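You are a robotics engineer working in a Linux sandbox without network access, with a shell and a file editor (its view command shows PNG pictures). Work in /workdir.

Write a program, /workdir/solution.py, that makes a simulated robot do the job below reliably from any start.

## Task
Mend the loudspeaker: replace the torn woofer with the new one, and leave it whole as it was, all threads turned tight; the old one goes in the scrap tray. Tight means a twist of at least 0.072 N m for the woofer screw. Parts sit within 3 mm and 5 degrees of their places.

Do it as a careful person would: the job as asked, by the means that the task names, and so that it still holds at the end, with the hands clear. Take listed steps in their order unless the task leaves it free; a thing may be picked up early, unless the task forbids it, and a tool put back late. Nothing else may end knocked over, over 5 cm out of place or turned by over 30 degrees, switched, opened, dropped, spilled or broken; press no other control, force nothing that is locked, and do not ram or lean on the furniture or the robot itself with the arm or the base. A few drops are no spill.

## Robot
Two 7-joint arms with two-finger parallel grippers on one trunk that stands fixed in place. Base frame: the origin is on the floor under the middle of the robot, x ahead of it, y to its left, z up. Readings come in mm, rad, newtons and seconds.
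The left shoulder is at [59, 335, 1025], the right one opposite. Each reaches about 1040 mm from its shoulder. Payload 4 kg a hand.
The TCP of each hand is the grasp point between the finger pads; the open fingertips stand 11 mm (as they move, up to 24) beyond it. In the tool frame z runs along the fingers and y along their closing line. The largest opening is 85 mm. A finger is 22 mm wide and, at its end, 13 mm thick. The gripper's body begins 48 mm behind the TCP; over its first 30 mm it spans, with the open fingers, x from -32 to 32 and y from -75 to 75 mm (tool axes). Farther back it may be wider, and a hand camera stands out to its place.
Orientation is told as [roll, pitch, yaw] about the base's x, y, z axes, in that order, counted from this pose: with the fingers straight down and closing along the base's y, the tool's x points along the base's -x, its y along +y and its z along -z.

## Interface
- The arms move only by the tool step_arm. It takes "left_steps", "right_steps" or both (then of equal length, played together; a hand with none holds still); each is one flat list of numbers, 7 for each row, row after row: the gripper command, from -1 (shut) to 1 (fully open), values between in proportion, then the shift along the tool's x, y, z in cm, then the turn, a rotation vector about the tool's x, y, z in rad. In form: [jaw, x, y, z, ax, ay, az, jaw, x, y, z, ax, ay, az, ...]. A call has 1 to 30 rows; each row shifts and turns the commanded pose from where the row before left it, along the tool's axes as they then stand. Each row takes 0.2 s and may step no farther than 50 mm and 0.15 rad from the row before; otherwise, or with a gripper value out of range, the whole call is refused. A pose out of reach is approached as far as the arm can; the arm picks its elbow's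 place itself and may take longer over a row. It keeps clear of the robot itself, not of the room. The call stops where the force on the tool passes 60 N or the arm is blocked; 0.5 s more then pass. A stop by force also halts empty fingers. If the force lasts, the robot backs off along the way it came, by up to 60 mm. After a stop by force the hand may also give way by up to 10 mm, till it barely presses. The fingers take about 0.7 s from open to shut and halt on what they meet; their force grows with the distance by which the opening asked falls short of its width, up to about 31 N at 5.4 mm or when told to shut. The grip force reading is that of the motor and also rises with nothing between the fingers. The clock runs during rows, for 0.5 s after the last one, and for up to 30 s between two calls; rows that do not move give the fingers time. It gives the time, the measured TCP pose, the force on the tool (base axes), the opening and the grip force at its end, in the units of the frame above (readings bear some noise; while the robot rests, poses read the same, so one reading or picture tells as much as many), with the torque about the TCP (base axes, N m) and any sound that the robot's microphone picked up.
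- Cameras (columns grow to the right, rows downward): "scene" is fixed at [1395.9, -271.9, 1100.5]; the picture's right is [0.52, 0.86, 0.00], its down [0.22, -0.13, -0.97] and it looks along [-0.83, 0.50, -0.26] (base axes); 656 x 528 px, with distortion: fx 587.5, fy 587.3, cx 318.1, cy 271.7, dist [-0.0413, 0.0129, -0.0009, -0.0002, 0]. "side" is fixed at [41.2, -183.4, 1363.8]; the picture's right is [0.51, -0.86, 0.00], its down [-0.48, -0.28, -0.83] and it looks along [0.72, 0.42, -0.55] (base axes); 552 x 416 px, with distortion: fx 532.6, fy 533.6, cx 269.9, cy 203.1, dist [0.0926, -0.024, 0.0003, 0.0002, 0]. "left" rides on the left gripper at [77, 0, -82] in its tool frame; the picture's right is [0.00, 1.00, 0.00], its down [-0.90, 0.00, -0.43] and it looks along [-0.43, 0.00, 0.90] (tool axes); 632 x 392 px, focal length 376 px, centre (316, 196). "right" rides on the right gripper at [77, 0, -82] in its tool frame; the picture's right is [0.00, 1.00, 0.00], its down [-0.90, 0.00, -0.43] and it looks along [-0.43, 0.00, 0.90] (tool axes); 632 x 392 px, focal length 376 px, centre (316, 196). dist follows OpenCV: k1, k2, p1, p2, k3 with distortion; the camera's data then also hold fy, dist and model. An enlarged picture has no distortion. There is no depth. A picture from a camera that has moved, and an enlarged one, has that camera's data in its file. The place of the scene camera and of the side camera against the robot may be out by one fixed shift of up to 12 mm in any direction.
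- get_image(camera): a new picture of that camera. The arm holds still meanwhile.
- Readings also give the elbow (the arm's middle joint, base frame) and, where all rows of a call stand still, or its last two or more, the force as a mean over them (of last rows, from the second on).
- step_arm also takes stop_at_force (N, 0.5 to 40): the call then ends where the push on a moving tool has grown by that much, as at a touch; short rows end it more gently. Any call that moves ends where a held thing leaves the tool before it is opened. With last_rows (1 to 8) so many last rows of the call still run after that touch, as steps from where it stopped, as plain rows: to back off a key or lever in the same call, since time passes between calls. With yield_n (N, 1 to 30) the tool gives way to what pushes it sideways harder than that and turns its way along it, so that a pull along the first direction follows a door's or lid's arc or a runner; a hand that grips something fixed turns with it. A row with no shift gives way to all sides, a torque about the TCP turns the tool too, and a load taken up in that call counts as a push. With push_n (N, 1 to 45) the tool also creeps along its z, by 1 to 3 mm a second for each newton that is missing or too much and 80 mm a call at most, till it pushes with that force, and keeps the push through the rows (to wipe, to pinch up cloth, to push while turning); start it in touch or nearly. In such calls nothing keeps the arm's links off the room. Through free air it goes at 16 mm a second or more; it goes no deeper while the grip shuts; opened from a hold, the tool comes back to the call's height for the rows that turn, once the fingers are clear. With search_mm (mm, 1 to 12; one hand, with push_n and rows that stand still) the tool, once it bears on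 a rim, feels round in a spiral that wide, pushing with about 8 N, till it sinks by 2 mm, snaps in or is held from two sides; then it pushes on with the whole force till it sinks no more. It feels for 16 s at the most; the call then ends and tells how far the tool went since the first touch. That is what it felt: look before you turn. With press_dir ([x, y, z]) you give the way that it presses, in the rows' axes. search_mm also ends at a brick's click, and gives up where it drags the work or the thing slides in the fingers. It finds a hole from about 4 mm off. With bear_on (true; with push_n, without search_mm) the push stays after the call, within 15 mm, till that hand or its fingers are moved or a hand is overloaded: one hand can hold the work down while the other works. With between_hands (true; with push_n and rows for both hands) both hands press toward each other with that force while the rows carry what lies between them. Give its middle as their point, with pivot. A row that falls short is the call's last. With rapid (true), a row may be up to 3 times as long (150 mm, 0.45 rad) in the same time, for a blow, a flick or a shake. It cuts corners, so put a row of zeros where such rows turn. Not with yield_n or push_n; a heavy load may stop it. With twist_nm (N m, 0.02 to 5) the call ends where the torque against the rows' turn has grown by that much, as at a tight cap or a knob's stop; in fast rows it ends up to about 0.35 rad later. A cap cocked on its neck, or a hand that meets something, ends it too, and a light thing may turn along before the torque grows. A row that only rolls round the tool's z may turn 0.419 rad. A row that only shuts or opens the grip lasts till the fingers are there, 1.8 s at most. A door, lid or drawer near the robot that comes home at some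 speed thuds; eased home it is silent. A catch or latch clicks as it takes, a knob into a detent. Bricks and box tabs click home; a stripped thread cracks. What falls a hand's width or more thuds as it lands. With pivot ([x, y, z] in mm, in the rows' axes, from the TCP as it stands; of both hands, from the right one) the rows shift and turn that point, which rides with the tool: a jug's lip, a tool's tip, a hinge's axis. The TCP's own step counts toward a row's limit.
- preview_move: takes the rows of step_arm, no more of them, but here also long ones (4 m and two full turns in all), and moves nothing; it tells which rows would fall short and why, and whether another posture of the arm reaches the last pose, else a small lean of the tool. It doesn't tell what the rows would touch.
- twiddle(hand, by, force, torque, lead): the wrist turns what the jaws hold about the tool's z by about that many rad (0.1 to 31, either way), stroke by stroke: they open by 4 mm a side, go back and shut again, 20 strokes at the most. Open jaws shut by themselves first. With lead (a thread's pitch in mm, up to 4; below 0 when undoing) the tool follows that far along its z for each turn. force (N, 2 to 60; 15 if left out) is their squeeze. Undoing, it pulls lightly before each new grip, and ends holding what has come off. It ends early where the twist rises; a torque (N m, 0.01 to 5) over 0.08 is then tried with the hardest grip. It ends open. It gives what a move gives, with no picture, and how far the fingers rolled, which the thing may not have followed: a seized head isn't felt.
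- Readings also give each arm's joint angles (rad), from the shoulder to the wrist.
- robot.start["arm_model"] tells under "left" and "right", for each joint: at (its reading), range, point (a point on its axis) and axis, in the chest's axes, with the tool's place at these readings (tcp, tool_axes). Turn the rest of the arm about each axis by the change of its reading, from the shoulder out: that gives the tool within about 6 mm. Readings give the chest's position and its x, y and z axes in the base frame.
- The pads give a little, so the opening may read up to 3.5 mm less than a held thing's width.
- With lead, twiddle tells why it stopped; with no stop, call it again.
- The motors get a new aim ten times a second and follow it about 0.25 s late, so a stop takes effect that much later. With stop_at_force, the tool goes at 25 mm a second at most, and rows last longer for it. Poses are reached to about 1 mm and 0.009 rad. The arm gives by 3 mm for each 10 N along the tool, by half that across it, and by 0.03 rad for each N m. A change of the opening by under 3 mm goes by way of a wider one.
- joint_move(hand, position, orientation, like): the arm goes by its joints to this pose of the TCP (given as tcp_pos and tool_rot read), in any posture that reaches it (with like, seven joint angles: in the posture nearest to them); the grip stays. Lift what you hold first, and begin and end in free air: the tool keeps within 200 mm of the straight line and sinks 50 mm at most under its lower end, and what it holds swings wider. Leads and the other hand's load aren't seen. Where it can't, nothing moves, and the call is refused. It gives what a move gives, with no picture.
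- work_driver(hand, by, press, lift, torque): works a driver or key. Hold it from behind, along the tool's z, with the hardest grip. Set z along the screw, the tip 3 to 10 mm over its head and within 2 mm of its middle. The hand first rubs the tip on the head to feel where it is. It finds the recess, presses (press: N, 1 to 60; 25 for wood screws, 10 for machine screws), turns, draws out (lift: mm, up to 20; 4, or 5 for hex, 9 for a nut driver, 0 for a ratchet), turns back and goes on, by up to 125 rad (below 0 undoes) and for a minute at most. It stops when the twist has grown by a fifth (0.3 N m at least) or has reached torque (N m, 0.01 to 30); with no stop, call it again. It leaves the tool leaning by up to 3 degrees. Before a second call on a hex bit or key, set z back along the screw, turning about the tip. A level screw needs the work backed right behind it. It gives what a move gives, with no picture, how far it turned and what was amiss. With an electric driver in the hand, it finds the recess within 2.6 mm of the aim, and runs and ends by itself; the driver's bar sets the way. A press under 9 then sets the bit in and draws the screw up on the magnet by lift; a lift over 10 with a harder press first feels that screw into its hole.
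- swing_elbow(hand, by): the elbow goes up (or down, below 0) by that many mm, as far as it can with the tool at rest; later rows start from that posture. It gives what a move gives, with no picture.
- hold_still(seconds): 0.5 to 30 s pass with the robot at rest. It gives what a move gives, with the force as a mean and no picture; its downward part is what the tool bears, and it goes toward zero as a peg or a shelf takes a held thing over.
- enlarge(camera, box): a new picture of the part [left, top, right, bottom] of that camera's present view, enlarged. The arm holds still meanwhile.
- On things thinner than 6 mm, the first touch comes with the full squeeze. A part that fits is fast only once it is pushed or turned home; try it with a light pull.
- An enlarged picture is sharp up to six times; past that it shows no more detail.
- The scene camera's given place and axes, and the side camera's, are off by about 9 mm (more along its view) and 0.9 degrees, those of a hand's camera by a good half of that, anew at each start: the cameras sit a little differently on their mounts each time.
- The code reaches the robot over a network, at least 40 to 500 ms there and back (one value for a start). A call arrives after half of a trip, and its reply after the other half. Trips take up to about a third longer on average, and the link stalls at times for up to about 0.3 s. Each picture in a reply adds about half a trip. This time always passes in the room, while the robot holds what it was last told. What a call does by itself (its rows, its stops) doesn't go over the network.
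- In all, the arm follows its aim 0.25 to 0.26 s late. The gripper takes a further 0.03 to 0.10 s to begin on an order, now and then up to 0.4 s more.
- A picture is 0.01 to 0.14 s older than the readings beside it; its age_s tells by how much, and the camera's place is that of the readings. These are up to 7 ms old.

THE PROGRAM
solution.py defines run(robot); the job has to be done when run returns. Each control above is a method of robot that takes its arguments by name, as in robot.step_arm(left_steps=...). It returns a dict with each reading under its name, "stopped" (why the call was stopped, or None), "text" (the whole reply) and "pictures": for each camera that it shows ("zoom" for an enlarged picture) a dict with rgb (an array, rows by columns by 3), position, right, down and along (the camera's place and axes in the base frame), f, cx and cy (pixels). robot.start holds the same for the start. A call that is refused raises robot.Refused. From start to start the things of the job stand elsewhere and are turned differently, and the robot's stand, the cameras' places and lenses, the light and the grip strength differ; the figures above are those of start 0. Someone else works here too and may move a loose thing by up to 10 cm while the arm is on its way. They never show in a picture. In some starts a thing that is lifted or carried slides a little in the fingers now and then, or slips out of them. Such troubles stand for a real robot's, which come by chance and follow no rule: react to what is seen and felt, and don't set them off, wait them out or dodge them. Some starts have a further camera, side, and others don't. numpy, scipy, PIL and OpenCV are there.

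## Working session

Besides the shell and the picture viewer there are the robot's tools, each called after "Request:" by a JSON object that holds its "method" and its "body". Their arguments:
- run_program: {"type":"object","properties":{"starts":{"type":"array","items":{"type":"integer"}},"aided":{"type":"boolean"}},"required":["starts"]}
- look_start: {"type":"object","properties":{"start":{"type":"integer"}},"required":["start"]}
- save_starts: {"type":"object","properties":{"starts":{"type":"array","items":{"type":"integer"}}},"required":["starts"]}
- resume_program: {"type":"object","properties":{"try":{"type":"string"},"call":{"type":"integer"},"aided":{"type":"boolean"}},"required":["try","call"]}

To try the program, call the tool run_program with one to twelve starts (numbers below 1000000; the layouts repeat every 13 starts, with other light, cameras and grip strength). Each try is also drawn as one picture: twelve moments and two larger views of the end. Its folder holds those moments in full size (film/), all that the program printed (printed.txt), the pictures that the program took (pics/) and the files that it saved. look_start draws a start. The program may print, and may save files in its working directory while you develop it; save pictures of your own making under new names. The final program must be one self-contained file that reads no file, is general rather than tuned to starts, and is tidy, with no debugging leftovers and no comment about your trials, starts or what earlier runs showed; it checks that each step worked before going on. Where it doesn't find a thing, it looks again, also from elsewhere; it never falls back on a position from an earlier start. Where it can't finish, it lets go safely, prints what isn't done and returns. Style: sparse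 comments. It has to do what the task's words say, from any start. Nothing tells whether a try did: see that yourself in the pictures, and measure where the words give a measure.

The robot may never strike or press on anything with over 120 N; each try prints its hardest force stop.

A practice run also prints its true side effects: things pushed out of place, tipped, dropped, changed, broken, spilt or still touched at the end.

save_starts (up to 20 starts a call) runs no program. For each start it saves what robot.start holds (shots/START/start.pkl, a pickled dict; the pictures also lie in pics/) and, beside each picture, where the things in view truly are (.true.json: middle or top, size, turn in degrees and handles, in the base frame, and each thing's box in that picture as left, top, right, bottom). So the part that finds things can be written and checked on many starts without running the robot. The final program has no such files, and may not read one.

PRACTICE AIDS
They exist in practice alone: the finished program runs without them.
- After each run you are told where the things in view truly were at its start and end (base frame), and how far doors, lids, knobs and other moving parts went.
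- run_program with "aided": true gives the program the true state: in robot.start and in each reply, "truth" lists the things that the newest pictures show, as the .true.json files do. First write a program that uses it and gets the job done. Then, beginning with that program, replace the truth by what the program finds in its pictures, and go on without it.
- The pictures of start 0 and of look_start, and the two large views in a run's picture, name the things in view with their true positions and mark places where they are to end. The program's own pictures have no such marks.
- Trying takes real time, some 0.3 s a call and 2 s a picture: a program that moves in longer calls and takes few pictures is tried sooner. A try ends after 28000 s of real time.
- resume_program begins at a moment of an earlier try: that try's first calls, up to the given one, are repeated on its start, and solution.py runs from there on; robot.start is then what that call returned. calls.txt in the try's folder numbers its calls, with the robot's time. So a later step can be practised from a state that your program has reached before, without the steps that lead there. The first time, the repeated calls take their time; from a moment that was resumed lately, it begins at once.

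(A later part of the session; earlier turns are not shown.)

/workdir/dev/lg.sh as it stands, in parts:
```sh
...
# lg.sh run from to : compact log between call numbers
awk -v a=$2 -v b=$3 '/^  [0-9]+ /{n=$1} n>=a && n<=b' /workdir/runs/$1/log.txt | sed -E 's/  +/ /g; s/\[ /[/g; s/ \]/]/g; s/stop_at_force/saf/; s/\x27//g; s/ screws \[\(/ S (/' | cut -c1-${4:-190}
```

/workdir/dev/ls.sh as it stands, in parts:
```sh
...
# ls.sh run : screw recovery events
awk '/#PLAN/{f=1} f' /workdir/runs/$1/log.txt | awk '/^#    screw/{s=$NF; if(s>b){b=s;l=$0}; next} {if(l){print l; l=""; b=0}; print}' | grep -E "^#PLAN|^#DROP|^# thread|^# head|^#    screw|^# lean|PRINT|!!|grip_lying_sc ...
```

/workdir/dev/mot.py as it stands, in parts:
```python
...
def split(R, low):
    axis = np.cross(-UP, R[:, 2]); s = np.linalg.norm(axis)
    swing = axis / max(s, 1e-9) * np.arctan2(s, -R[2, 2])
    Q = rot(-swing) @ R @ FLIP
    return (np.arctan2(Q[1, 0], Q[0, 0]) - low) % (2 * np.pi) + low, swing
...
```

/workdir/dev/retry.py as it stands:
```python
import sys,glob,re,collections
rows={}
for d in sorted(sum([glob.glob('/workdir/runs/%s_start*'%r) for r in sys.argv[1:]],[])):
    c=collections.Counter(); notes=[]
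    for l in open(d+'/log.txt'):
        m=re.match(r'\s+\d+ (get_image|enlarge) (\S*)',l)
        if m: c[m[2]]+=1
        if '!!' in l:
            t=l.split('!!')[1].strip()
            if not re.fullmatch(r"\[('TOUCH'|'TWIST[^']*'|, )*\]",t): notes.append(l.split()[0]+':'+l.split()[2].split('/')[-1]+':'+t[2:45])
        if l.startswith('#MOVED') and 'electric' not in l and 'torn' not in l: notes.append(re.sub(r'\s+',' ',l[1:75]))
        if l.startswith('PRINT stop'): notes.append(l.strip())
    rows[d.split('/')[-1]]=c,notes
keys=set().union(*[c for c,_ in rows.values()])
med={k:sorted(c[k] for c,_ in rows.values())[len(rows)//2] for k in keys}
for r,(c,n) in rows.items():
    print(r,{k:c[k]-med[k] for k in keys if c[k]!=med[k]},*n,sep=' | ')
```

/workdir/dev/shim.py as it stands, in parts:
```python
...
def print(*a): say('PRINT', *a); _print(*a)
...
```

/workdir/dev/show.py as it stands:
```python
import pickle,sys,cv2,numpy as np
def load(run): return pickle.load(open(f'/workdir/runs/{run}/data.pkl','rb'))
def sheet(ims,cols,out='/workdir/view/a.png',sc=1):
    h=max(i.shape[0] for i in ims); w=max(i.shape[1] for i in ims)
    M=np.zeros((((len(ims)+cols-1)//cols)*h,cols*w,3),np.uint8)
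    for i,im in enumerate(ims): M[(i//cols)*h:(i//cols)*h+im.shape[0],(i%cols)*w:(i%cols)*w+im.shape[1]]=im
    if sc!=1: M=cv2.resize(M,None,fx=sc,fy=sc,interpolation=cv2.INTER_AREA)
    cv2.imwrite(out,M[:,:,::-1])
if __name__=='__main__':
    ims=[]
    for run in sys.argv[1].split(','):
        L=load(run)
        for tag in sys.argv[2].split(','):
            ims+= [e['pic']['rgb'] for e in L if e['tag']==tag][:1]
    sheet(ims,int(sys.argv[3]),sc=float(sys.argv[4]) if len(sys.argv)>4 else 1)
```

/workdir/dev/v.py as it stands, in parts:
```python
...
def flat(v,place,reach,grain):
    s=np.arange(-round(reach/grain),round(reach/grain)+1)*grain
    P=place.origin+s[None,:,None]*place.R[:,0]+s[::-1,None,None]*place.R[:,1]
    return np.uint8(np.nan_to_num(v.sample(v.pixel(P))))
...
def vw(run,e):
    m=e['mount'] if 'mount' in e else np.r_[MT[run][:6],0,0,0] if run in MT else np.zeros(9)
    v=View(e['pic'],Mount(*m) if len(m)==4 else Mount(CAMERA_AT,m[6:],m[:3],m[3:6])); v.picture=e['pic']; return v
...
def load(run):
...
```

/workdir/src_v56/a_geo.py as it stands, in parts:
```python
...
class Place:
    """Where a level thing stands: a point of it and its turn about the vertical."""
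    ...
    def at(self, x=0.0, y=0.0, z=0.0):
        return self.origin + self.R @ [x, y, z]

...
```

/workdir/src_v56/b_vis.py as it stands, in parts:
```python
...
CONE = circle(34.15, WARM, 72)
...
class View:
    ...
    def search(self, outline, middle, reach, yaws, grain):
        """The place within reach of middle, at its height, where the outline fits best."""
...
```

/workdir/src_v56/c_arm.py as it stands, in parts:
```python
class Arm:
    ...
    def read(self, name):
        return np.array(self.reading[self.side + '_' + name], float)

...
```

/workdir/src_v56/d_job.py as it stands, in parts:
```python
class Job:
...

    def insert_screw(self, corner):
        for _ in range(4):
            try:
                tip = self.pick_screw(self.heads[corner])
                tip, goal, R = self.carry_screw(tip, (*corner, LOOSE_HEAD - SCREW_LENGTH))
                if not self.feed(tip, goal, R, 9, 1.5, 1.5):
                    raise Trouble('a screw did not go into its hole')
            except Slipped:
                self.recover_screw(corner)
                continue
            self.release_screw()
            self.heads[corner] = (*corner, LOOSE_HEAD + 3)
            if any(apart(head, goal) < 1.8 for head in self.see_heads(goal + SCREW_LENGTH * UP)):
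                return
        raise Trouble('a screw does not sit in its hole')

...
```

```bash
cd /workdir; cat dev/lg.sh; grep -n "insert_screw" runs/057_start167/log.txt | head -1; awk '/insert_screw/{f=1} f' runs/057_start167/log.txt | sed -E 's/  +/ /g; s/\[ /[/g; s/ \]/]/g; s/stop_at_force/saf/; s/\x27//g; s/insert_screw/I/; s/ Tz [-0-9.]+//' | grep -vE "get_image|enlarge|settle SCREW_HEAD" | cut -c1-150 | tail -n +22 | head -90
```

```text
#!/bin/bash
# lg.sh run from to : compact log between call numbers
awk -v a=$2 -v b=$3 '/^  [0-9]+ /{n=$1} n>=a && n<=b' /workdir/runs/$1/log.txt | sed -E 's/  +/ /g; s/\[ /[/g; s/ \]/]/g; s/stop_at_force/saf/; s/\x27//g; s/ screws \[\(/ S (/' | cut -c1-${4:-190}
377:  245 406 insert_screw/pick_screw/find_cabinet l 23  [ 621.2   44.5 1030.1] F [-1.1  0.1  0.1] Tz 0.0 w 24.0 j 1.00 2.29 
 262 432 I/feed l 3 [614.6 -37.5 907.8] F [0.4 0.3 -0.9] w 9.1 j 1.16 2.16 
 263 433 I/feed l 2 [613.2 -36.3 906.9] F [0.4 -0.1 0.5] w 9.1 j 1.17 2.18 
 264 434 I/feed l 2 [613.7 -37. 906.5] F [-0.4 0.5 -0.1] w 9.1 j 1.16 2.18 
 265 435 I/feed l 2 [613.2 -38.6 907.7] F [0.4 -0.5 0.1] w 9.1 j 1.17 2.17 
 266 436 I/feed l 2 [613.8 -37.3 907.8] F [0. 0.1 0.5] w 9.1 j 1.17 2.17 
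# put miss [0.42 -0.11 0.5]
 267 439 I/feed l 10 {saf: 1.5} [614.4 -36.7 897.7] F [-0.8 -0.7 -0.6] w 9.1 j 1.18 2.16 !! [TOUCH]
# feed True [0.19 0.5 -0.6]
 268 440 I/release_screw l 4 [614.5 -36.6 897.7] F [-1.9 0.7 -0.3] w 23.6 j 1.18 2.16 
 269 441 I/release_screw l 3 [612.8 -36.5 912.] F [-0.4 -0.8 0.] w 23.6 j 1.17 2.18 
# head [0.14 0.25] true None
 271 444 I/pick_screw/find_cabinet l 7 [621.1 47.4 1031.8] F [-1.3 0.7 -1.] w 23.6 j 1.01 2.30 
# settle CABINET [650.13 5.63 869.77] 6.0 sup 0.84
# cabinet [650.13 5.63 869.77] 5.96 sup 0.84
 273 446 I/pick_screw l 7 [699.4 92.1 915.4] F [0.3 0.6 0.1] w 23.6 j 1.07 2.23 
# head [0.46 0.27] true None
 275 447 I/pick_screw l 2 [696.6 94.7 915.] F [0.3 0. 0.3] w 23.6 j 1.09 2.23 
# put miss [-0.45 0.17 1.18]
 276 448 I/pick_screw l 4 {saf: 3} [695. 93.7 905.9] F [0.1 1.1 0.9] w 23.6 j 1.10 2.21 
 277 449 I/pick_screw l 2 [695.2 93.3 903.5] F [0.4 -0.6 -0.3] w 23.6 j 1.11 2.21 
 278 450 I/pick_screw l 2 [696.8 95.4 903.2] F [-0.7 0.2 0.6] w 23.6 j 1.11 2.21 
 279 451 I/pick_screw l 2 [696.1 93.8 904.] F [-0.4 -0.5 0.] w 23.6 j 1.10 2.21 
 280 452 I/pick_screw l 2 [696.9 94.7 903.1] F [-0.1 -0.1 0.] w 23.6 j 1.10 2.21 
# put miss [-0.15 0.32 -0.72]
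 281 454 I/pick_screw l 4 [697. 94.8 904.] F [-0.3 0.2 -1.] w 8.9 j 1.10 2.21 
 282 456 I/pick_screw l 5 {saf: 6} [696.9 94.8 915.9] F [-0.8 0.1 -0.1] w 8.9 j 1.09 2.22 
 283 457 I/pick_screw l 2 [697.1 93.9 927.1] F [-0.6 -0.5 -0.1] w 8.9 j 1.06 2.24 
 284 459 I/carry_screw l 7 [692.4 -28.9 914.3] F [-0.1 -0.3 0.] w 8.9 j 0.81 2.31 
# lean [-0. -0. 0.] true None
 286 464 I/feed l 2 [692.3 -27.6 907.] F [0. -0.1 0.5] w 8.9 j 0.82 2.31 
 287 465 I/feed l 2 [692.7 -28.8 906.7] F [0.3 0.2 -0.6] w 8.9 j 0.82 2.31 
 288 466 I/feed l 2 [691.7 -29. 906.8] F [-0.2 0.8 -0.2] w 8.9 j 0.82 2.31 
 289 467 I/feed l 2 [692.9 -29.5 906.9] F [0.1 0.3 -0.4] w 8.9 j 0.84 2.30 
# put miss [1.03 -0.49 -0.09]
 290 469 I/feed l 10 {saf: 1.5} [693.2 -29. 900.7] F [-0.3 0.4 0.3] w 8.9 j 0.85 2.29 !! [TOUCH]
 291 470 I/feed l 3 [693.3 -29.4 906.5] F [0.2 0.7 -0.9] w 8.9 j 0.84 2.30 
 292 471 I/feed l 2 [691.4 -29.1 905.5] F [0.2 0.5 0.1] w 8.9 j 0.82 2.31 
 293 472 I/feed l 2 [690.4 -29.6 906.7] F [0.4 0. -0.6] w 8.9 j 0.83 2.30 
 294 473 I/feed l 2 [691.5 -29. 906.3] F [0.3 -1.2 0.] w 8.9 j 0.82 2.31 
# put miss [-0.01 0.15 -0.7]
 295 475 I/feed l 10 {saf: 1.5} [691.4 -30.5 905.1] F [0.3 0.5 0.2] w 8.9 j 0.82 2.31 !! [TOUCH]
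 296 476 I/feed l 2 [692.3 -29.9 906.7] F [0.3 1. -0.2] w 8.9 j 0.81 2.31 
 297 477 I/feed l 2 [692.5 -28.5 906.9] F [0.8 -0.3 0.1] w 8.9 j 0.83 2.31 
 298 478 I/feed l 2 [691.8 -28.7 907.2] F [-0.4 0.2 0.3] w 8.9 j 0.84 2.30 
 299 479 I/feed l 2 [691.7 -29.6 906.5] F [-0.5 0.5 0.4] w 8.9 j 0.82 2.31 
 300 480 I/feed l 2 [692.3 -30.6 906.8] F [-0.3 -0.7 0.4] w 8.9 j 0.82 2.30 
# put miss [0.3 -0.55 -0.19]
 301 482 I/feed l 10 {saf: 1.5} [691.8 -30.5 901.1] F [0.7 -0.1 0.2] w 8.9 j 0.83 2.29 !! [TOUCH]
 302 483 I/feed l 3 [692.5 -31.7 906.9] F [0.2 0. -0.4] w 8.9 j 0.81 2.30 
 303 484 I/feed l 2 [693.6 -28.9 907.] F [0.8 -0.5 -0.1] w 8.9 j 0.81 2.31 
 304 485 I/feed l 2 [693.7 -28.8 907.1] F [-1.7 0. 0.8] w 8.9 j 0.83 2.31 
 305 486 I/feed l 2 [693.8 -28.9 907.3] F [0.1 -0.6 0.] w 8.9 j 0.82 2.31 
 306 487 I/feed l 2 [692.5 -29.1 907.8] F [0.3 -0.9 0.5] w 8.9 j 0.81 2.31 
# put miss [-0.61 0.05 0.8]
 307 489 I/feed l 10 {saf: 1.5} [693.4 -30.3 900.9] F [0.9 0.2 -0.1] w 8.9 j 0.81 2.31 !! [TOUCH]
 308 490 I/feed l 3 [692.3 -30.6 907.4] F [-1. 0.4 0.5] w 8.9 j 0.81 2.31 
 309 491 I/feed l 2 [692.4 -28. 907.6] F [0. -1.1 0.6] w 8.9 j 0.83 2.30 
 310 492 I/feed l 2 [692.3 -28. 907.2] F [0.1 -0.7 -0.4] w 8.9 j 0.83 2.30 
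 311 493 I/feed l 2 [692.3 -27.9 907.4] F [0. 0. 0.8] w 8.9 j 0.83 2.31 
# put miss [0.12 0.16 0.4]
 312 495 I/feed l 10 {saf: 1.5} [691.2 -28.3 903.1] F [2. -0.6 0.5] w 8.9 j 0.85 2.30 !! [TOUCH]
 313 496 I/feed l 2 [690.5 -27.6 907.2] F [0.1 -0.8 -0.8] w 8.9 j 0.84 2.30 
 314 497 I/feed l 2 [690.2 -28. 906.8] F [0.3 -0.3 0.] w 8.9 j 0.83 2.31 
 315 498 I/feed l 2 [690.9 -27.9 907.4] F [0.1 0.6 0.4] w 8.9 j 0.83 2.31 
 316 499 I/feed l 2 [691.3 -28.6 906.9] F [-1.1 0.3 0.] w 8.9 j 0.82 2.31 
 317 500 I/feed l 2 [691.7 -29.5 907.4] F [0. 0. -0.3] w 8.9 j 0.84 2.30 
# put miss [1.39 -0.48 0.41]
 318 502 I/feed l 10 {saf: 1.5} [691.7 -30.1 901.1] F [-0.1 -0.8 0.8] w 8.9 j 0.85 2.29 !! [TOUCH]
 319 503 I/feed l 3 [692.8 -29.3 906.4] F [0.4 -0.1 0.9] w 8.9 j 0.84 2.30 
 320 504 I/feed l 2 [693.4 -28.4 906.7] F [0.7 0.8 -0.6] w 8.9 j 0.81 2.31 
# put miss [-0.05 -0.38 -0.3]
 321 506 I/feed l 10 {saf: 1.5} [693. -28.5 905.1] F [0.5 -0.2 0.7] w 8.9 j 0.81 2.31 !! [TOUCH]
 322 507 I/feed l 2 [692.4 -29.1 906.5] F [-0.2 -0.1 0.1] w 8.9 j 0.81 2.31 
 323 508 I/feed l 2 [691.8 -30.9 906.4] F [-0.5 -0.4 0.3] w 8.9 j 0.81 2.31 
 324 509 I/feed l 2 [692.2 -31. 906.8] F [0.7 -0.3 0.2] w 8.9 j 0.81 2.31 
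# put miss [-0.11 -0.25 -0.2]
 325 510 I/feed l 10 {saf: 1.5} [692.1 -30.5 904.4] F [-0.5 0.1 0.] w 8.9 j 0.81 2.31 !! [TOUCH]
 326 511 I/feed l 2 [691.7 -29.8 908.2] F [0.5 -0.1 0.1] w 8.9 j 0.81 2.31 
 327 512 I/feed l 2 [691.5 -27.6 907.4] F [0.2 0.1 0.3] w 8.9 j 0.85 2.30 
 328 513 I/feed l 2 [690.7 -28. 906.9] F [0.8 0.3 -0.1] w 8.9 j 0.84 2.30 
 329 514 I/feed l 2 [690.8 -28. 907.8] F [-0.2 -0.3 0.2] w 8.9 j 0.82 2.31 
# put miss [-0.38 0.02 0.8]
 330 516 I/feed l 10 {saf: 1.5} [691.8 -27.6 900.] F [1. -1. -0.4] w 8.9 j 0.84 2.31 !! [TOUCH]
 331 518 I/feed l 3 [691.7 -27.4 906.9] F [0.5 0.9 0.8] w 8.9 j 0.82 2.31 
 332 519 I/feed l 2 [694. -28.8 907.4] F [-0.2 0.7 0.2] w 8.9 j 0.83 2.31 
 333 520 I/feed l 2 [693.9 -29. 907.3] F [-0.6 -0.1 0.3] w 8.9 j 0.81 2.32 
# put miss [-0.01 0.15 0.3]
 334 521 I/feed l 10 {saf: 1.5} [693.9 -29.4 903.6] F [0. -0.9 0.9] w 8.9 j 0.81 2.31 !! [TOUCH]
 335 522 I/feed l 2 [694.7 -28.9 906.5] F [0. 0.4 0.5] w 8.9 j 0.80 2.32 
 336 523 I/feed l 2 [690.9 -30.1 906.9] F [0.1 0.2 -0.5] w 8.9 j 0.84 2.30 
```

```bash
cd /workdir; python dev/retry.py 057 | cut -c1-220
```

```text
057_start158 | {} | 295:set_way:heard: click'] | 353:set_way:heard: click']
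057_start159 | {'tighten/seat_bit': 1} | 329:set_way:heard: click'] | 395:set_way:heard: click']
057_start160 | {'fit_new_woofer/find_cabinet': 1, 'tighten/seat_bit': 1, 'fit_new_woofer/find_woofer/scan': 1, 'fit_new_woofer/lift_woofer': 1} | 210:carry:heard: thud', 'stopped in row 12 (left hand | 379:set_way:heard:
057_start161 | {} | 307:set_way:heard: click'] | 365:set_way:heard: click']
057_start162 | {'fit_new_woofer/find_cabinet': 1, 'fit_new_woofer/find_woofer/scan': 1, 'fit_new_woofer/lift_woofer': 1} | 207:lift_woofer:stopped in row 3 (left hand): the held thin | 359:set_way:heard: click'] | 412:do
057_start163 | {} | 313:set_way:heard: click'] | 375:set_way:heard: click']
057_start164 | {} | 305:set_way:heard: click'] | 353:dock_driver:the left tool went since the first touch: [ | 362:set_way:heard: click']
057_start165 | {} | 326:set_way:heard: click'] | 385:set_way:heard: click']
057_start166 | {} | 84:dock_driver:the left tool went since the first touch: [ | 312:set_way:heard: click'] | 366:set_way:heard: click']
057_start167 | {'insert_screw/pick_screw/find_cabinet': -2, 'park_screw/pick_screw/find_cabinet': 1, 'insert_screw/carry_screw/screw_lean': -2, 'insert_screw/see_heads': -3, 'set_way/green_shows': -4, 'set_way': -2, 'doc
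057_start168 | {'insert_screw/recover_screw/take_stray_screw/see_heads': 3, 'insert_screw/pick_screw/find_cabinet': 4, 'insert_screw/carry_screw/screw_lean': 1, 'insert_screw/see_heads': 1, 'insert_screw/recover_screw/ta
057_start169 | {'tighten/seat_bit': 1} | 310:set_way:heard: click'] | 381:set_way:heard: click']
```

```bash
cd /workdir; awk '/seat_woofer/{f=1} /insert_screw/{f=0} f' runs/057_start167/log.txt | sed -E 's/  +/ /g; s/\[ /[/g; s/ \]/]/g; s/stop_at_force/saf/; s/\x27//g; s/fit_new_woofer/F/; s/ Tz [-0-9.]+//' | grep -E "^#|TOUCH" | cut -c1-150 | tail -12; awk '/insert_screw/{f=1} f' runs/057_start167/log.txt | sed -E 's/  +/ /g; s/\[ /[/g; s/ \]/]/g; s/stop_at_force/saf/; s/\x27//g; s/insert_screw/I/; s/ Tz [-0-9.]+//' | tail -22 | grep -E "TOUCH|^#|l 4"| cut -c1-130; python - <<'E'
exec(open('/workdir/dev/v.py').read())
L=load('057_start167'); ims=[]
print([(e['n'],e['tag'][-22:]) for e in L[-9:]])
for e in L[-9:]:
    v=vw('',e)
    if e['tag'].endswith(('screw_lean','see_heads')) : ims.append(np.array(e['pic']['rgb']))
e=[e for e in L if e['tag']=='fit_new_woofer/find_cabinet'][-1]; v=vw('',e); c=Place(*L[-1]['cabinet'])
ims=ims[-3:]+[cv2.resize(np.vstack([np.hstack([flat(v,Place(c.at(x,y,0),c.yaw),8,0.08) for x in (-39,39)]) for y in (39,-39)]),(392,392))]
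sheet(ims,2)
E
```

```text
# put miss [-0.16 0.18 -0.27]
 225 379 F/seat_woofer/feed l 6 {saf: 2} [645.2 8.9 895.9] F [-1.5 0.1 -3.1] w 19.8 j 1.19 -0.09 !! [TOUCH]
# put miss [0.72 0.19 -0.08]
 231 386 F/seat_woofer/feed l 6 {saf: 2} [644.8 7.5 895.6] F [1. 0.9 -3.9] w 19.8 j 1.19 -0.09 !! [TOUCH]
# put miss [-0.08 0.39 0.42]
 234 389 F/seat_woofer/feed l 6 {saf: 2} [645.2 6.9 897.2] F [0.4 -0.1 -3.6] w 19.8 j 1.18 -0.09 !! [TOUCH]
# put miss [-0.47 -0.15 0.35]
 240 396 F/seat_woofer/feed l 6 {saf: 2} [646.3 7.9 894.3] F [-0.2 0.5 -3.3] w 19.8 j 1.19 -0.08 !! [TOUCH]
# feed True [0.97 -0.07 0.14]
# settle CABINET [650.11 5.86 869.77] 6.1 sup 0.78
# cabinet [650.11 5.86 869.77] 6.08 sup 0.78
# settle CONE [650.95 5.68 870.77] 0.0 sup 1.00
# put miss [0.09 0.05 -0.09]
 337 525 I/feed l 10 {saf: 1.5} [690.3 -31. 905.1] F [0.2 -0.2 -0.2] w 8.9 j 0.84 2.29 !! [TOUCH]
# put miss [-0.18 0.26 0.2]
 340 529 I/feed l 10 {saf: 1.5} [692.9 -27. 901.2] F [0.1 -0.3 0.9] w 8.9 j 0.83 2.31 !! [TOUCH]
# put miss [0.22 -0.21 0.1]
 345 534 I/feed l 10 {saf: 1.5} [693.3 -30.5 905.1] F [-0.3 0.1 0.7] w 8.9 j 0.80 2.32 !! [TOUCH]
# feed False [1.15 -1.35 8.7]
 348 538 let_go/set_down l 30 {saf: 3} [693.6 -30.6 905.] F [0.1 0.3 1.] w 8.9 j 0.80 2.32 !! [TOUCH]
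 349 539 let_go/set_down l 4 [693.5 -30.5 905.] F [-0.5 -0.4 0.5] w 23.4 j 0.82 2.31 
 351 542 let_go l 4 [692.3 -27. 1029.4] F [-0.4 -0.1 0.] w 23.4 j 0.47 2.47 
[(218, 'new_woofer/seat_woofer'), (244, 'ew_woofer/find_cabinet'), (246, 'ick_screw/find_cabinet'), (248, 'w/pick_screw/see_heads'), (256, 'carry_screw/screw_lean'), (270, 'insert_screw/see_heads'), (272, 'ick_screw/find_cabinet'), (274, 'w/pick_screw/see_heads'), (285, 'carry_screw/screw_lean')]
```

View /workdir/view/a.png

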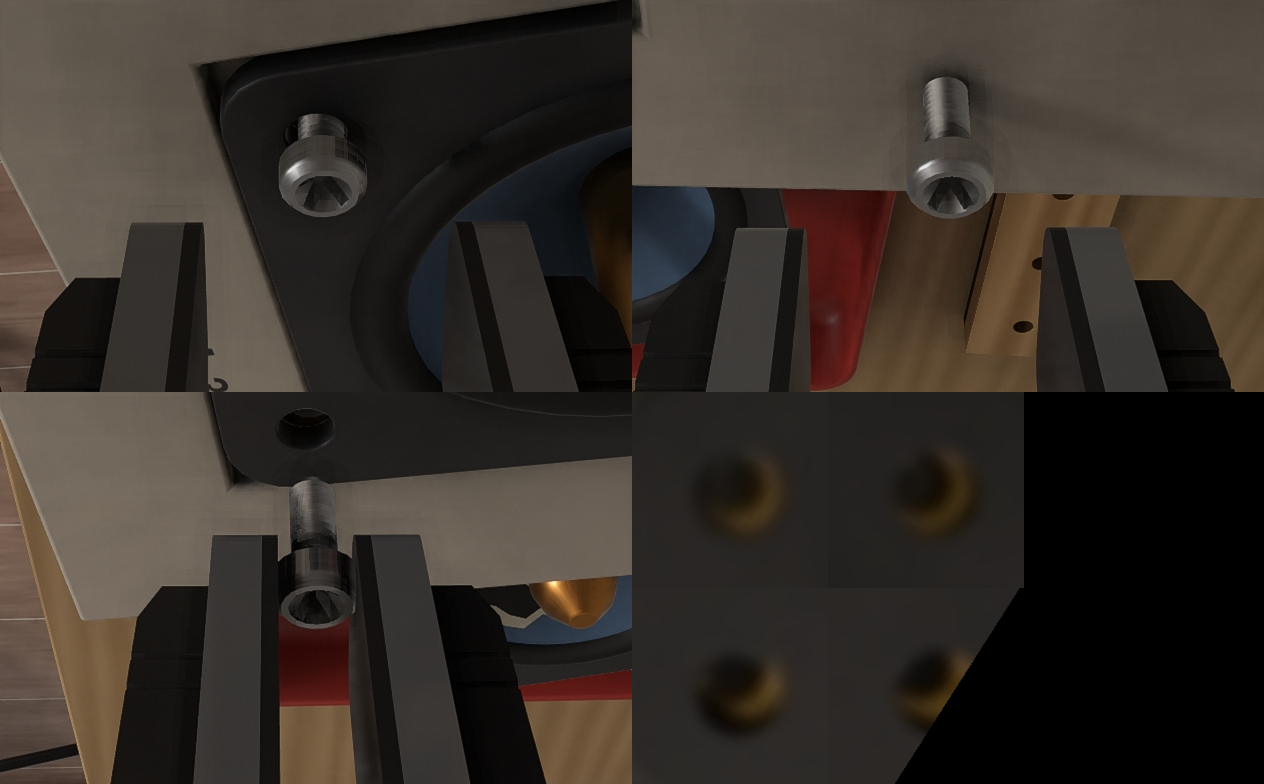

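```bash
cd /workdir; cat > dev/z1.py <<'E'
import re,glob,sys,numpy as np
rows=[]
for f in sorted(sum([glob.glob(f'/workdir/runs/{p}_*/log.txt') for p in sys.argv[1:]],[])):
    T=open(f).read().split('\n'); vec=lambda s:np.array(re.search(r'\[([^\]]*)\]',s).group(1).split(),float)
    cone=cab=fw=None; tries=[]; n=0; wn=0; ins=False; hs=[]
    for i,l in enumerate(T):
        if l.startswith('# cabinet') and not ins: cab=vec(l)
        if 'settle CONE' in l and not ins: cone=vec(l)-cab if cab is not None else None
        if 'insert_screw' in l: ins=True
        if 'seat_woofer/feed' in l and 'stop_at_force' in l: wn+=1
        if 'insert_screw/feed' in l and 'stop_at_force' in l: n+=1
        if l.startswith('# feed'):
            if ins: tries.append(n); n=0
            else: fw=vec(l)
    if cone is not None and tries: rows.append((float(np.hypot(*cone[:2])),f.split('/')[-2],cone[:2].round(1),fw.round(1),wn,tries))
for r in sorted(rows,key=lambda r:r[0]): print('%.2f'%r[0],*r[1:])
E
python dev/z1.py 045 049 052 057
```

```text
0.04 052_start155 [-0.  0.] [-0.5 -0.1 -0.4] 1 [1, 3, 1, 1]
0.08 049_start139 [-0.1 -0. ] [-0.  -0.3 -0.3] 1 [1, 1, 1, 1]
0.12 052_start154 [-0.   0.1] [-0.4 -0.1 -0.4] 15 [1, 2, 1, 1]
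0.13 049_start145 [ 0.  -0.1] [-0.  -0.5 -0.6] 14 [1, 1, 1, 1]
0.14 045_start130 [0.1 0.1] [ 0.4 -0.7  0.2] 3 [1, 1, 1, 1]
0.18 052_start156 [0.  0.2] [-0.1 -0.  -0.4] 14 [4, 5, 1, 1]
0.19 057_start162 [0.2 0.1] [ 0.3 -0.   0.1] 1 [2, 1, 4, 1]
0.27 045_start136 [ 0.1 -0.3] [-0.4 -0.8  0. ] 1 [1, 1, 1, 1]
0.28 049_start137 [-0.2 -0.2] [ 0.1 -0.4 -0.4] 1 [3, 1, 1, 1]
0.31 057_start158 [ 0.2 -0.2] [ 0.5 -0.8 -0. ] 1 [1, 1, 1, 1]
0.32 057_start161 [-0.3  0. ] [-0.3 -0.2 -0.4] 2 [1, 1, 1, 1]
0.33 049_start143 [ 0.3 -0.2] [ 0.6 -0.3 -0.1] 1 [1, 1, 1, 1]
0.34 052_start149 [-0.3 -0.2] [-0.2 -0.1  0.3] 2 [1, 1, 1, 1]
0.35 045_start127 [-0.4 -0. ] [-0.2 -0.2 -0.3] 3 [2, 1, 1, 3]
0.40 049_start5033 [-0.4 -0.1] [-0.3 -0.1 -0.4] 1 [1, 1, 3, 2]
0.41 049_start142 [0.4 0.1] [ 0.3 -0.1 -0.3] 1 [1, 2, 1, 2]
0.41 049_start9 [0.4 0. ] [ 0.3 -0.2 -0.3] 1 [1, 1, 1, 2]
0.44 052_start148 [ 0.1 -0.4] [ 0.3 -0.6  0.5] 3 [2, 1, 1, 1]
0.44 045_start135 [ 0.4 -0.2] [-1.5  0.8 -0.1] 42 [1, 1, 2, 2]
0.44 052_start146 [-0.4 -0.1] [-0.3 -0.4 -0.4] 1 [1, 1, 1, 1]
0.46 045_start128 [0.2 0.4] [-0.3  0.4 -0.7] 5 [1, 1, 1, 1]
0.48 049_start144 [-0.4 -0.2] [-0.4  0.1  0.2] 2 [1, 1, 1, 1]
0.48 049_start231052 [-0.2  0.5] [-0.  -0.3 -0.4] 1 [1, 4, 1, 1]
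0.50 052_start153 [-0.3 -0.4] [-0.8 -0.6 -0.4] 1 [1, 1, 1, 1]
0.51 045_start131 [ 0.4 -0.3] [ 0.3 -0.4 -0.7] 1 [1, 1, 3, 1]
0.57 057_start163 [ 0.3 -0.5] [ 0.  -0.1  0.4] 1 [1, 1, 1, 1]
0.57 045_start126 [0.6 0.1] [ 0.2  0.  -0.5] 1 [1, 1, 1, 1]
0.58 057_start165 [0.1 0.6] [ 0.2 -0.  -0.5] 1 [1, 3, 1, 2]
0.60 049_start141 [ 0.6 -0.2] [ 0.5 -0.3 -0.4] 1 [1, 1, 1, 2]
0.61 057_start159 [0.6 0.2] [ 0.2 -0.2 -1. ] 1 [1, 1, 3, 1]
0.68 052_start150 [ 0.6 -0.3] [ 0.1 -0.  -0.3] 15 [1, 1, 1, 2]
0.69 045_start129 [0.4 0.6] [-0.2  0.3 -0.2] 1 [1, 2, 1, 1]
0.69 045_start125 [0.6 0.3] [ 0.5 -0.4  0.2] 1 [1, 2, 2, 1]
0.70 052_start151 [0.6 0.2] [ 0.1 -0.3 -0.2] 1 [1, 1, 1, 2]
0.70 057_start168 [0.4 0.6] [ 0.1  0.1 -0.2] 1 [1, 1, 1, 1, 2]
0.75 057_start166 [0.6 0.5] [ 0.8  0.4 -0.4] 1 [1, 1, 1, 1]
0.75 052_start157 [ 0.7 -0.3] [ 1.  -0.1 -0.2] 1 [1, 2, 1, 1]
0.75 057_start169 [0.7 0.2] [ 0.6  0.  -0.2] 1 [4, 1, 1, 1]
0.79 052_start152 [-0.   0.8] [ 0.   0.3 -0.6] 1 [1, 1, 1, 1]
0.79 057_start160 [ 0.5 -0.6] [ 0.1 -0.6  0.1] 1 [1, 2, 4, 4]
0.82 045_start132 [-0.8  0.2] [-0.7 -0.1  0.1] 2 [1, 3, 1, 2]
0.85 057_start164 [0.5 0.7] [0.4 0.  0.3] 1 [1, 1, 1, 1]
0.86 057_start167 [ 0.8 -0.2] [ 1.  -0.1  0.1] 4 [2, 13]
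0.86 045_start133 [ 0.7 -0.4] [ 0.2 -0.8 -0.5] 1 [3, 1, 1, 1]
0.87 052_start147 [-0.8 -0.3] [-0.5 -0.9 -0.4] 1 [2, 1, 5, 1]
0.92 049_start140 [-0.2  0.9] [-0.5  0.8 -0.5] 1 [3]
0.94 049_start138 [0.8 0.5] [ 0.7  0.2 -0.1] 1 [1, 1, 1, 1]
1.20 045_start134 [1.1 0.5] [ 0.9  0.5 -0.1] 1 [1, 1, 5, 1]
```

```bash
cd /workdir; ls dev; grep -l -i "resum" dev/* ; for r in 045_start135 052_start154; do echo == $r; grep -E "seat_woofer/feed.*stop_at|^# woofer|^# feed" runs/$r/log.txt | awk '/insert/{exit} 1' | sed -E 's/  +/ /g; s/\[ /[/g; s/ \]/]/g; s/stop_at_force/saf/; s/\x27//g; s/fit_new_woofer.seat_woofer.//; s/ Tz.* j [-0-9. ]+//; s/feed l 6 .saf: 2. //' | cut -c1-100 | head -48 | awk '{printf "%s%s", $0, (NR%2?" | ":"\n")}'; done
```

```text
base.py
build.sh
calsim.py
cams.py
carry.py
e1.py
e10.py
e11.py
e12.py
e13.py
e2.py
e3.py
e4.py
e5.py
e6.py
e7.py
e8.py
e9.py
heads.py
job.py
kin.py
lg.sh
ls.sh
mkres.py
mont.py
mot.py
mounts.pkl
r1.py
reach.py
retry.py
shim.py
show.py
slides.py
strip.py
sub.py
sum.py
t1.py
t10.py
t2.py
t3.py
t4.py
t5.py
t6.py
t7.py
t8.py
t9.py
v.py
w1.py
w2.py
w3.py
w4.py
w5.py
w6.py
w7.py
w8.py
w9.py
x1.py
x10.py
x11.py
x12.py
x13.py
x2.py
x3.py
x4.py
x5.py
x6.py
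x7.py
x8.py
x9.py
y1.py
y10.py
y11.py
y12.py
y13.py
y2.py
y3.py
y4.py
y5.py
y6.py
y7.py
y8.py
y9.py
z1.py
== 045_start135
# woofer [-3.45 0.11 23.76] moved [-3.6 -0.08 0.33] tilt [0.34 -0.1] |  218 372 [563.8 -63.3 898.3] F [0.5 0.8 -4.]!! [TOUCH]
 223 379 [563.2 -62.1 897.9] F [-0.2 -0.3 -3.6]!! [TOUCH] |  228 385 [563.6 -63.5 898.8] F [0. 0.8 -4.]!! [TOUCH]
 234 392 [564.4 -62.4 898.4] F [0.9 0.4 -4.9]!! [TOUCH] |  240 399 [564.2 -62.3 897.6] F [1. 0.3 -3.1]!! [TOUCH]
 243 403 feed l 5 {saf: 2} [562.3 -62.4 897.1] F [-1. 0.7 -2.]!! [TOUCH] |  249 411 feed l 5 {saf: 2} [565.5 -61.3 897.3] F [-0.6 0. -2.5]!! [TOUCH]
 255 418 feed l 5 {saf: 2} [562.7 -64.1 898.7] F [-0.4 -0.3 -4.9]!! [TOUCH] |  261 425 [562.2 -61.5 897.2] F [-0.2 0. -4.1]!! [TOUCH]
 267 432 feed l 5 {saf: 2} [565.1 -61.8 898.5] F [-1.2 0.9 -3.8]!! [TOUCH] |  272 439 [563.2 -63.2 897.5] F [0.1 0.7 -3.7]!! [TOUCH]
 276 444 feed l 5 {saf: 2} [564.1 -61.3 896.7] F [0.8 -0.8 -3.7]!! [TOUCH] |  282 451 feed l 5 {saf: 2} [564.6 -62.8 899.] F [-2.1 2.8 -3.1]!! [TOUCH]
# feed False [0.76 -0.46 3.46] | # woofer [-3.44 0.12 23.73] moved [0.01 0.02 -0.03] tilt [-1.57 1.35]
 292 466 [565.4 -62.2 897.2] F [0.1 0.6 -2.8]!! [TOUCH] |  295 470 feed l 5 {saf: 2} [564.4 -63.6 897.8] F [-0.3 -0.5 -3.7]!! [TOUCH]
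 298 474 [564.2 -63.2 898.2] F [-0.4 -0.2 -3.2]!! [TOUCH] |  303 480 [565.1 -63.2 899.3] F [-1.2 1. -3.6]!! [TOUCH]
 307 485 feed l 7 {saf: 2} [564.7 -62.4 898.] F [-0.1 -0.3 -3.2]!! [TOUCH] |  312 491 [562.6 -63.9 897.9] F [0.3 0.7 -3.]!! [TOUCH]
 318 499 [565.9 -61.9 896.7] F [0. 0.1 -3.6]!! [TOUCH] | # feed True [1.44 1.08 0.74]
# woofer [-5.02 -0.09 26.54] moved [-4.38 0.24 2.38] tilt [-1.29 -0.07] |  348 550 [565.9 -63.3 900.9] F [-0.8 0.1 -2.9]!! [TOUCH]
 351 554 [565.4 -62.9 900.4] F [-1. 0.2 -3.]!! [TOUCH] |  356 560 feed l 5 {saf: 2} [565.2 -64. 902.2] F [-0.1 1.3 -4.4]!! [TOUCH]
 362 568 feed l 7 {saf: 2} [565.6 -63.7 902.1] F [-0.1 0.4 -4.3]!! [TOUCH] |  368 575 feed l 7 {saf: 2} [565.9 -63. 901.] F [-0.8 0. -4.5]!! [TOUCH]
 374 583 [563.5 -64.1 900.5] F [-0.5 0.5 -3.4]!! [TOUCH] |  380 590 feed l 5 {saf: 2} [566.6 -62.2 901.1] F [-0.3 0.7 -3.9]!! [TOUCH]
 385 596 [565.4 -64.3 902.3] F [-1.1 0.1 -4.4]!! [TOUCH] |  391 604 feed l 7 {saf: 2} [565. -62.3 901.1] F [-0.9 -0.3 -3.]!! [TOUCH]
 397 611 [567.1 -62.4 902.8] F [0. -0.1 -4.5]!! [TOUCH] |  402 617 feed l 7 {saf: 2} [564.4 -64.2 901.] F [0. -0.2 -3.6]!! [TOUCH]
 408 624 [565. -63.6 900.8] F [0.2 0.4 -2.6]!! [TOUCH] |  414 631 feed l 5 {saf: 2} [566. -63.5 902.7] F [-1.3 0.2 -3.]!! [TOUCH]
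# feed False [0.58 -1.74 5.63] | # woofer [-5. -0.05 26.58] moved [0.02 0.04 0.04] tilt [-0.43 0.62]
 425 647 [565.3 -63.7 900.9] F [0.4 -0.5 -2.5]!! [TOUCH] |  428 651 feed l 5 {saf: 2} [564.4 -63. 900.6] F [-0.7 1.4 -4.2]!! [TOUCH]
 433 657 feed l 5 {saf: 2} [565. -64.5 902.3] F [0.4 0.1 -4.6]!! [TOUCH] |  437 662 feed l 7 {saf: 2} [566.5 -63.2 901.7] F [-1.1 1.1 -4.3]!! [TOUCH]
 443 669 [565.6 -63.2 901.] F [-1. 0.1 -2.9]!! [TOUCH] |  446 673 [564. -63.7 901.3] F [0.2 -0.7 -2.7]!! [TOUCH]
 449 677 [566.7 -62.1 900.9] F [-0.7 1.1 -3.9]!! [TOUCH] |  455 684 feed l 5 {saf: 2} [565.3 -64.5 901.8] F [-0.3 0. -4.9]!! [TOUCH]
== 052_start154
# woofer [-0.88 0.07 23.73] moved [-0.15 0.28 0.62] tilt [0.21 0.22] |  226 420 [645.4 8.3 898.] F [-0.2 -0.1 -2.9]!! [TOUCH]
 232 428 [644.6 9. 897.9] F [0.1 -0.6 -1.6]!! [TOUCH] |  237 434 [646.2 7.7 898.2] F [-0.3 0.1 -2.9]!! [TOUCH]
 243 442 [645.8 9.2 898.] F [0.3 0.4 -3.5]!! [TOUCH] |  249 450 [646.4 8.7 897.9] F [-0.2 0.3 -1.7]!! [TOUCH]
 255 458 [644. 8.6 898.1] F [-0.7 1. -2.9]!! [TOUCH] |  260 464 [646.8 9.5 898.] F [0.1 0.3 -2.5]!! [TOUCH]
 265 471 [646.2 8.2 898.2] F [-1.1 0.5 -3.3]!! [TOUCH] |  271 478 [644.2 10.3 898.3] F [-0.2 0.7 -2.7]!! [TOUCH]
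 277 486 [647.9 9. 898.3] F [-0.5 0.3 -3.2]!! [TOUCH] |  282 492 [644.2 7.4 898.] F [0. 0. -2.3]!! [TOUCH]
 286 498 [645.6 10.4 898.4] F [-0.6 -0.3 -2.3]!! [TOUCH] |  289 501 [646.7 7.8 898.5] F [-0.2 0.8 -3.8]!! [TOUCH]
# feed False [0.37 -1.52 5.41] | # woofer [-1.42 0.08 25.24] moved [-0.54 0.01 1.51] tilt [0.83 0.67]
 300 518 [646.4 9.7 897.5] F [0. -0.3 -3.5]!! [TOUCH] |  306 526 [645.3 9.1 895.5] F [0.4 -0.2 -3.1]!! [TOUCH]
# feed True [-0.39 -0.1 -0.38] | # feed True [0.99 -0.4 -0.5]
# feed True [0.3 -0.62 -0.8] | # feed True [0.27 -0.17 0.]
# feed True [0.7 -0.19 -0.4] | 
```

```bash
cd /workdir; ls; wc -l src/*.py; cat dev/build.sh; cat dev/mkres.py | head -50
```

```text
dev
pics
runs
shots
solution.py
src
src_driver
src_fingers
src_v37
src_v42
src_v45
src_v49
src_v52
src_v56
start0
view
  101 src/a_geo.py
  197 src/b_vis.py
  129 src/c_arm.py
  827 src/d_job.py
 1254 total
#!/bin/bash
cd /workdir
cat src/[a-z]_*.py > solution.py
[ "$1" = debug ] && cat dev/shim.py >> solution.py
[ -n "$2" ] && cat "$2" >> solution.py
python -c "import runpy; runpy.run_path('solution.py')" && wc -l solution.py
"""mkres.py run call : prints code that restores the Job's state at that call of that run"""
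import sys,re; exec(open('/workdir/dev/v.py').read())
run,n=sys.argv[1],int(sys.argv[2]); L=load(run); e=[e for e in L if e['n']<=n][-1]
log=open(f'/workdir/runs/{run}/log.txt').read()
num=lambda s:[float(v) for v in s.split()]
heads=[num(m[1]) for m in re.finditer(r'park_screw/see_head\n#    settle SCREW_HEAD \[([^\]]*)\]',log)]
cab=Place(*e['cabinet'])
holes=re.findall(r'# search BLOCK_HOLE \[([^\]]*)\]',log); crosses=re.findall(r'# search CROSS \[([^\]]*)\] (\S+)',log)
hole=num(holes[0]) if holes else list(level(num(crosses[0][0]),e['table']+70)); yaw=wrap(float(crosses[0][1])*DEG,np.pi/2)
print(f'''
def restore(robot):
    j = Job(robot); j.mount = Mount(*map(np.array, {[list(map(float,m)) for m in e['mount']]})); j.table = {e['table']}
    j.cabinet = Place({cab.origin.tolist()}, {cab.yaw}); j.dock = Place({[float(v) for v in hole]}, {yaw})
    j.parked = [np.array(p) for p in {[cab.local(np.array(h)).round(2).tolist() for h in heads]}]; j.leftmost = 380
    j.hand.set_jaw(min(85, robot.start['left_width'])); j.helper.set_jaw(min(85, robot.start['right_width']))
    return j
''')
```

```bash
cd /workdir; cat src/c_arm.py
```

```text
class Arm:
    """One arm. sense is the way round that its wrist can turn the hand from pointing away from the shoulder."""

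    def __init__(self, robot, side, sense):
        self.robot, self.side, self.sense, self.shoulder = robot, side, sense, SHOULDER * [1, sense, 1]
        self.reading, self.jaw, self.holding = robot.start, 1.0, None
        self.aim = self.pose()

    def read(self, name):
        return np.array(self.reading[self.side + '_' + name], float)

    def pose(self):
        return self.read('tcp_pos'), Rotation.from_euler('xyz', self.read('tool_rot')).as_matrix() @ FLIP

    def at(self, point):
        position, R = self.pose()
        return position + R @ point

    def yaw_and_swing(self, position, R):
        axis = np.cross(-UP, R[:, 2])
        size = np.linalg.norm(axis)
        swing = axis / max(size, 1e-9) * np.arctan2(size, -R[2, 2])
        middle = radial(position, self.shoulder) + self.sense * 2.6
        return middle + wrap(bearing(rot(-swing) @ R @ FLIP @ X) - middle), swing

    def spare_reach(self, position, R):
        return REACH - np.linalg.norm(position + R @ WRIST - self.shoulder)

    def reachable(self, position, R, point):
        """That pose, leaned outward about point by a few degrees if the arm is too short for it."""
        swing, fixed = np.cross(heading(radial(position, self.shoulder)), UP), position + R @ point
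        for lean in np.arange(0, 4.1, 0.5) * DEG:
            Q = rot(lean * swing) @ R
            if self.spare_reach(fixed - Q @ point, Q) > 0:
                break
        return fixed - Q @ point, Q

    def rows(self, way, step, turn):
        (position, R), rows = self.aim, []
        for goal, Q in way:
            Q = R if Q is None else Q
            (yaw, swing), (new_yaw, new_swing) = self.yaw_and_swing(position, R), self.yaw_and_swing(goal, Q)
            angle = abs(new_yaw - yaw) + np.linalg.norm(new_swing - swing)
            count = int(np.ceil(max(1, np.linalg.norm(goal - position) / step, angle / turn)))
            for t in np.arange(1, count + 1) / count:
                N = rot(swing + t * (new_swing - swing)) @ rot((yaw + t * (new_yaw - yaw)) * UP) @ FLIP
                rows.append([self.jaw, *(R.T @ (goal - position) / count / 10), *rotvec(R.T @ N)])
                R = N
            position = np.array(goal, float)
        self.aim = position, R
        return rows

    def play(self, way=(), step=40, turn=0.14, rest=1, **options):
        """Run through the poses of way; tells why the arm stopped early, if it did."""
        rows = self.rows(way, step, turn) + [[self.jaw, 0, 0, 0, 0, 0, 0]] * rest
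        for first in range(0, len(rows), 30):
            steps = [float(v) for row in rows[first:first + 30] for v in row]
            self.reading = self.robot.step_arm(**{self.side + '_steps': steps}, **options)
            stopped = self.reading['stopped'] or ('out of reach' if 'out of reach' in self.reading['text'] else None)
            if self.holding and (self.read('width') < 3 or 'left the tool' in (stopped or '')):
                lost, self.holding, self.aim = self.holding, None, self.pose()
                raise Slipped(f'the {lost} slipped out of the hand')
            if stopped:
                self.aim = self.pose()
                return stopped
        return None

    def go(self, *way, step=40, trust=0.3, slack=15):
        goal = way[-1][0], next((R for _, R in way[::-1] if R is not None), self.aim[1])
        stopped = self.play(way, step)
        if stopped == 'out of reach':
            stopped = self.play([goal], step)
        position, R = self.pose()
        miss, tilt = position - goal[0], rotvec(R @ goal[1].T)
        if stopped and (stopped != 'out of reach' or np.linalg.norm(miss) > slack):
            raise Trouble(f'the {self.side} arm did not get there: {stopped}')
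        if stopped or np.linalg.norm(miss) > 2.5 or np.linalg.norm(tilt) > 0.015:
            trust = 1.0
        self.aim = goal[0] + trust * miss, rot(trust * tilt) @ goal[1]

    def put(self, point, target, R, within=0.5, tries=4):
        for _ in range(tries):
            self.go(self.reachable(target - R @ point, R, point), step=15, trust=0.5)
            miss = self.at(point) - target
            if np.hypot(*miss[:2]) < within and abs(miss[2]) < 2 * within:
                return

    def feel(self, shift, force, step):
        """Shift till something is touched; tells whether it was."""
        return bool(self.play([(self.aim[0] + shift, None)], step, stop_at_force=force))

    def rise(self, by, step=15):
        self.go((self.aim[0] + by * UP, None), step=step)

    def above(self, point, z):
        """The waypoint straight up that brings point to the height z, unless it is higher already."""
        position, R = self.aim
        return self.reachable(position + max(0.0, z - (position + R @ point)[2]) * UP, R, point)

    def turned(self, point, angle, turn):
        """The waypoints, turn apart, that turn the hand about the vertical through point."""
        position, R = self.aim
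        count = int(np.ceil(abs(angle) / turn))
        turns = [rot(angle * k / count * UP) @ R for k in range(1, count + 1)]
        return [(position + R @ point - Q @ point, Q) for Q in turns]

    def set_jaw(self, width):
        self.jaw = width / 42.5 - 1

    def grip(self, width, rest=4):
        self.set_jaw(width)
        self.play(rest=rest)
        return self.read('width')

    def release(self, width, rise, step=15):
        self.holding = None
        self.grip(width)
        self.rise(rise, step)

    def press(self, force, way=(), **options):
        stopped = self.play(way, push_n=force, press_dir=[float(v) for v in self.pose()[1].T @ -UP], **options)
        self.aim = self.pose()[0], self.aim[1]
        return stopped

    def twist(self, point, angle, turn, force, torque):
        """Press down and turn about the vertical through point; tells whether that torque came up."""
        return 'torque' in (self.press(force, self.turned(point, angle, turn), rest=0, twist_nm=torque) or '')
```

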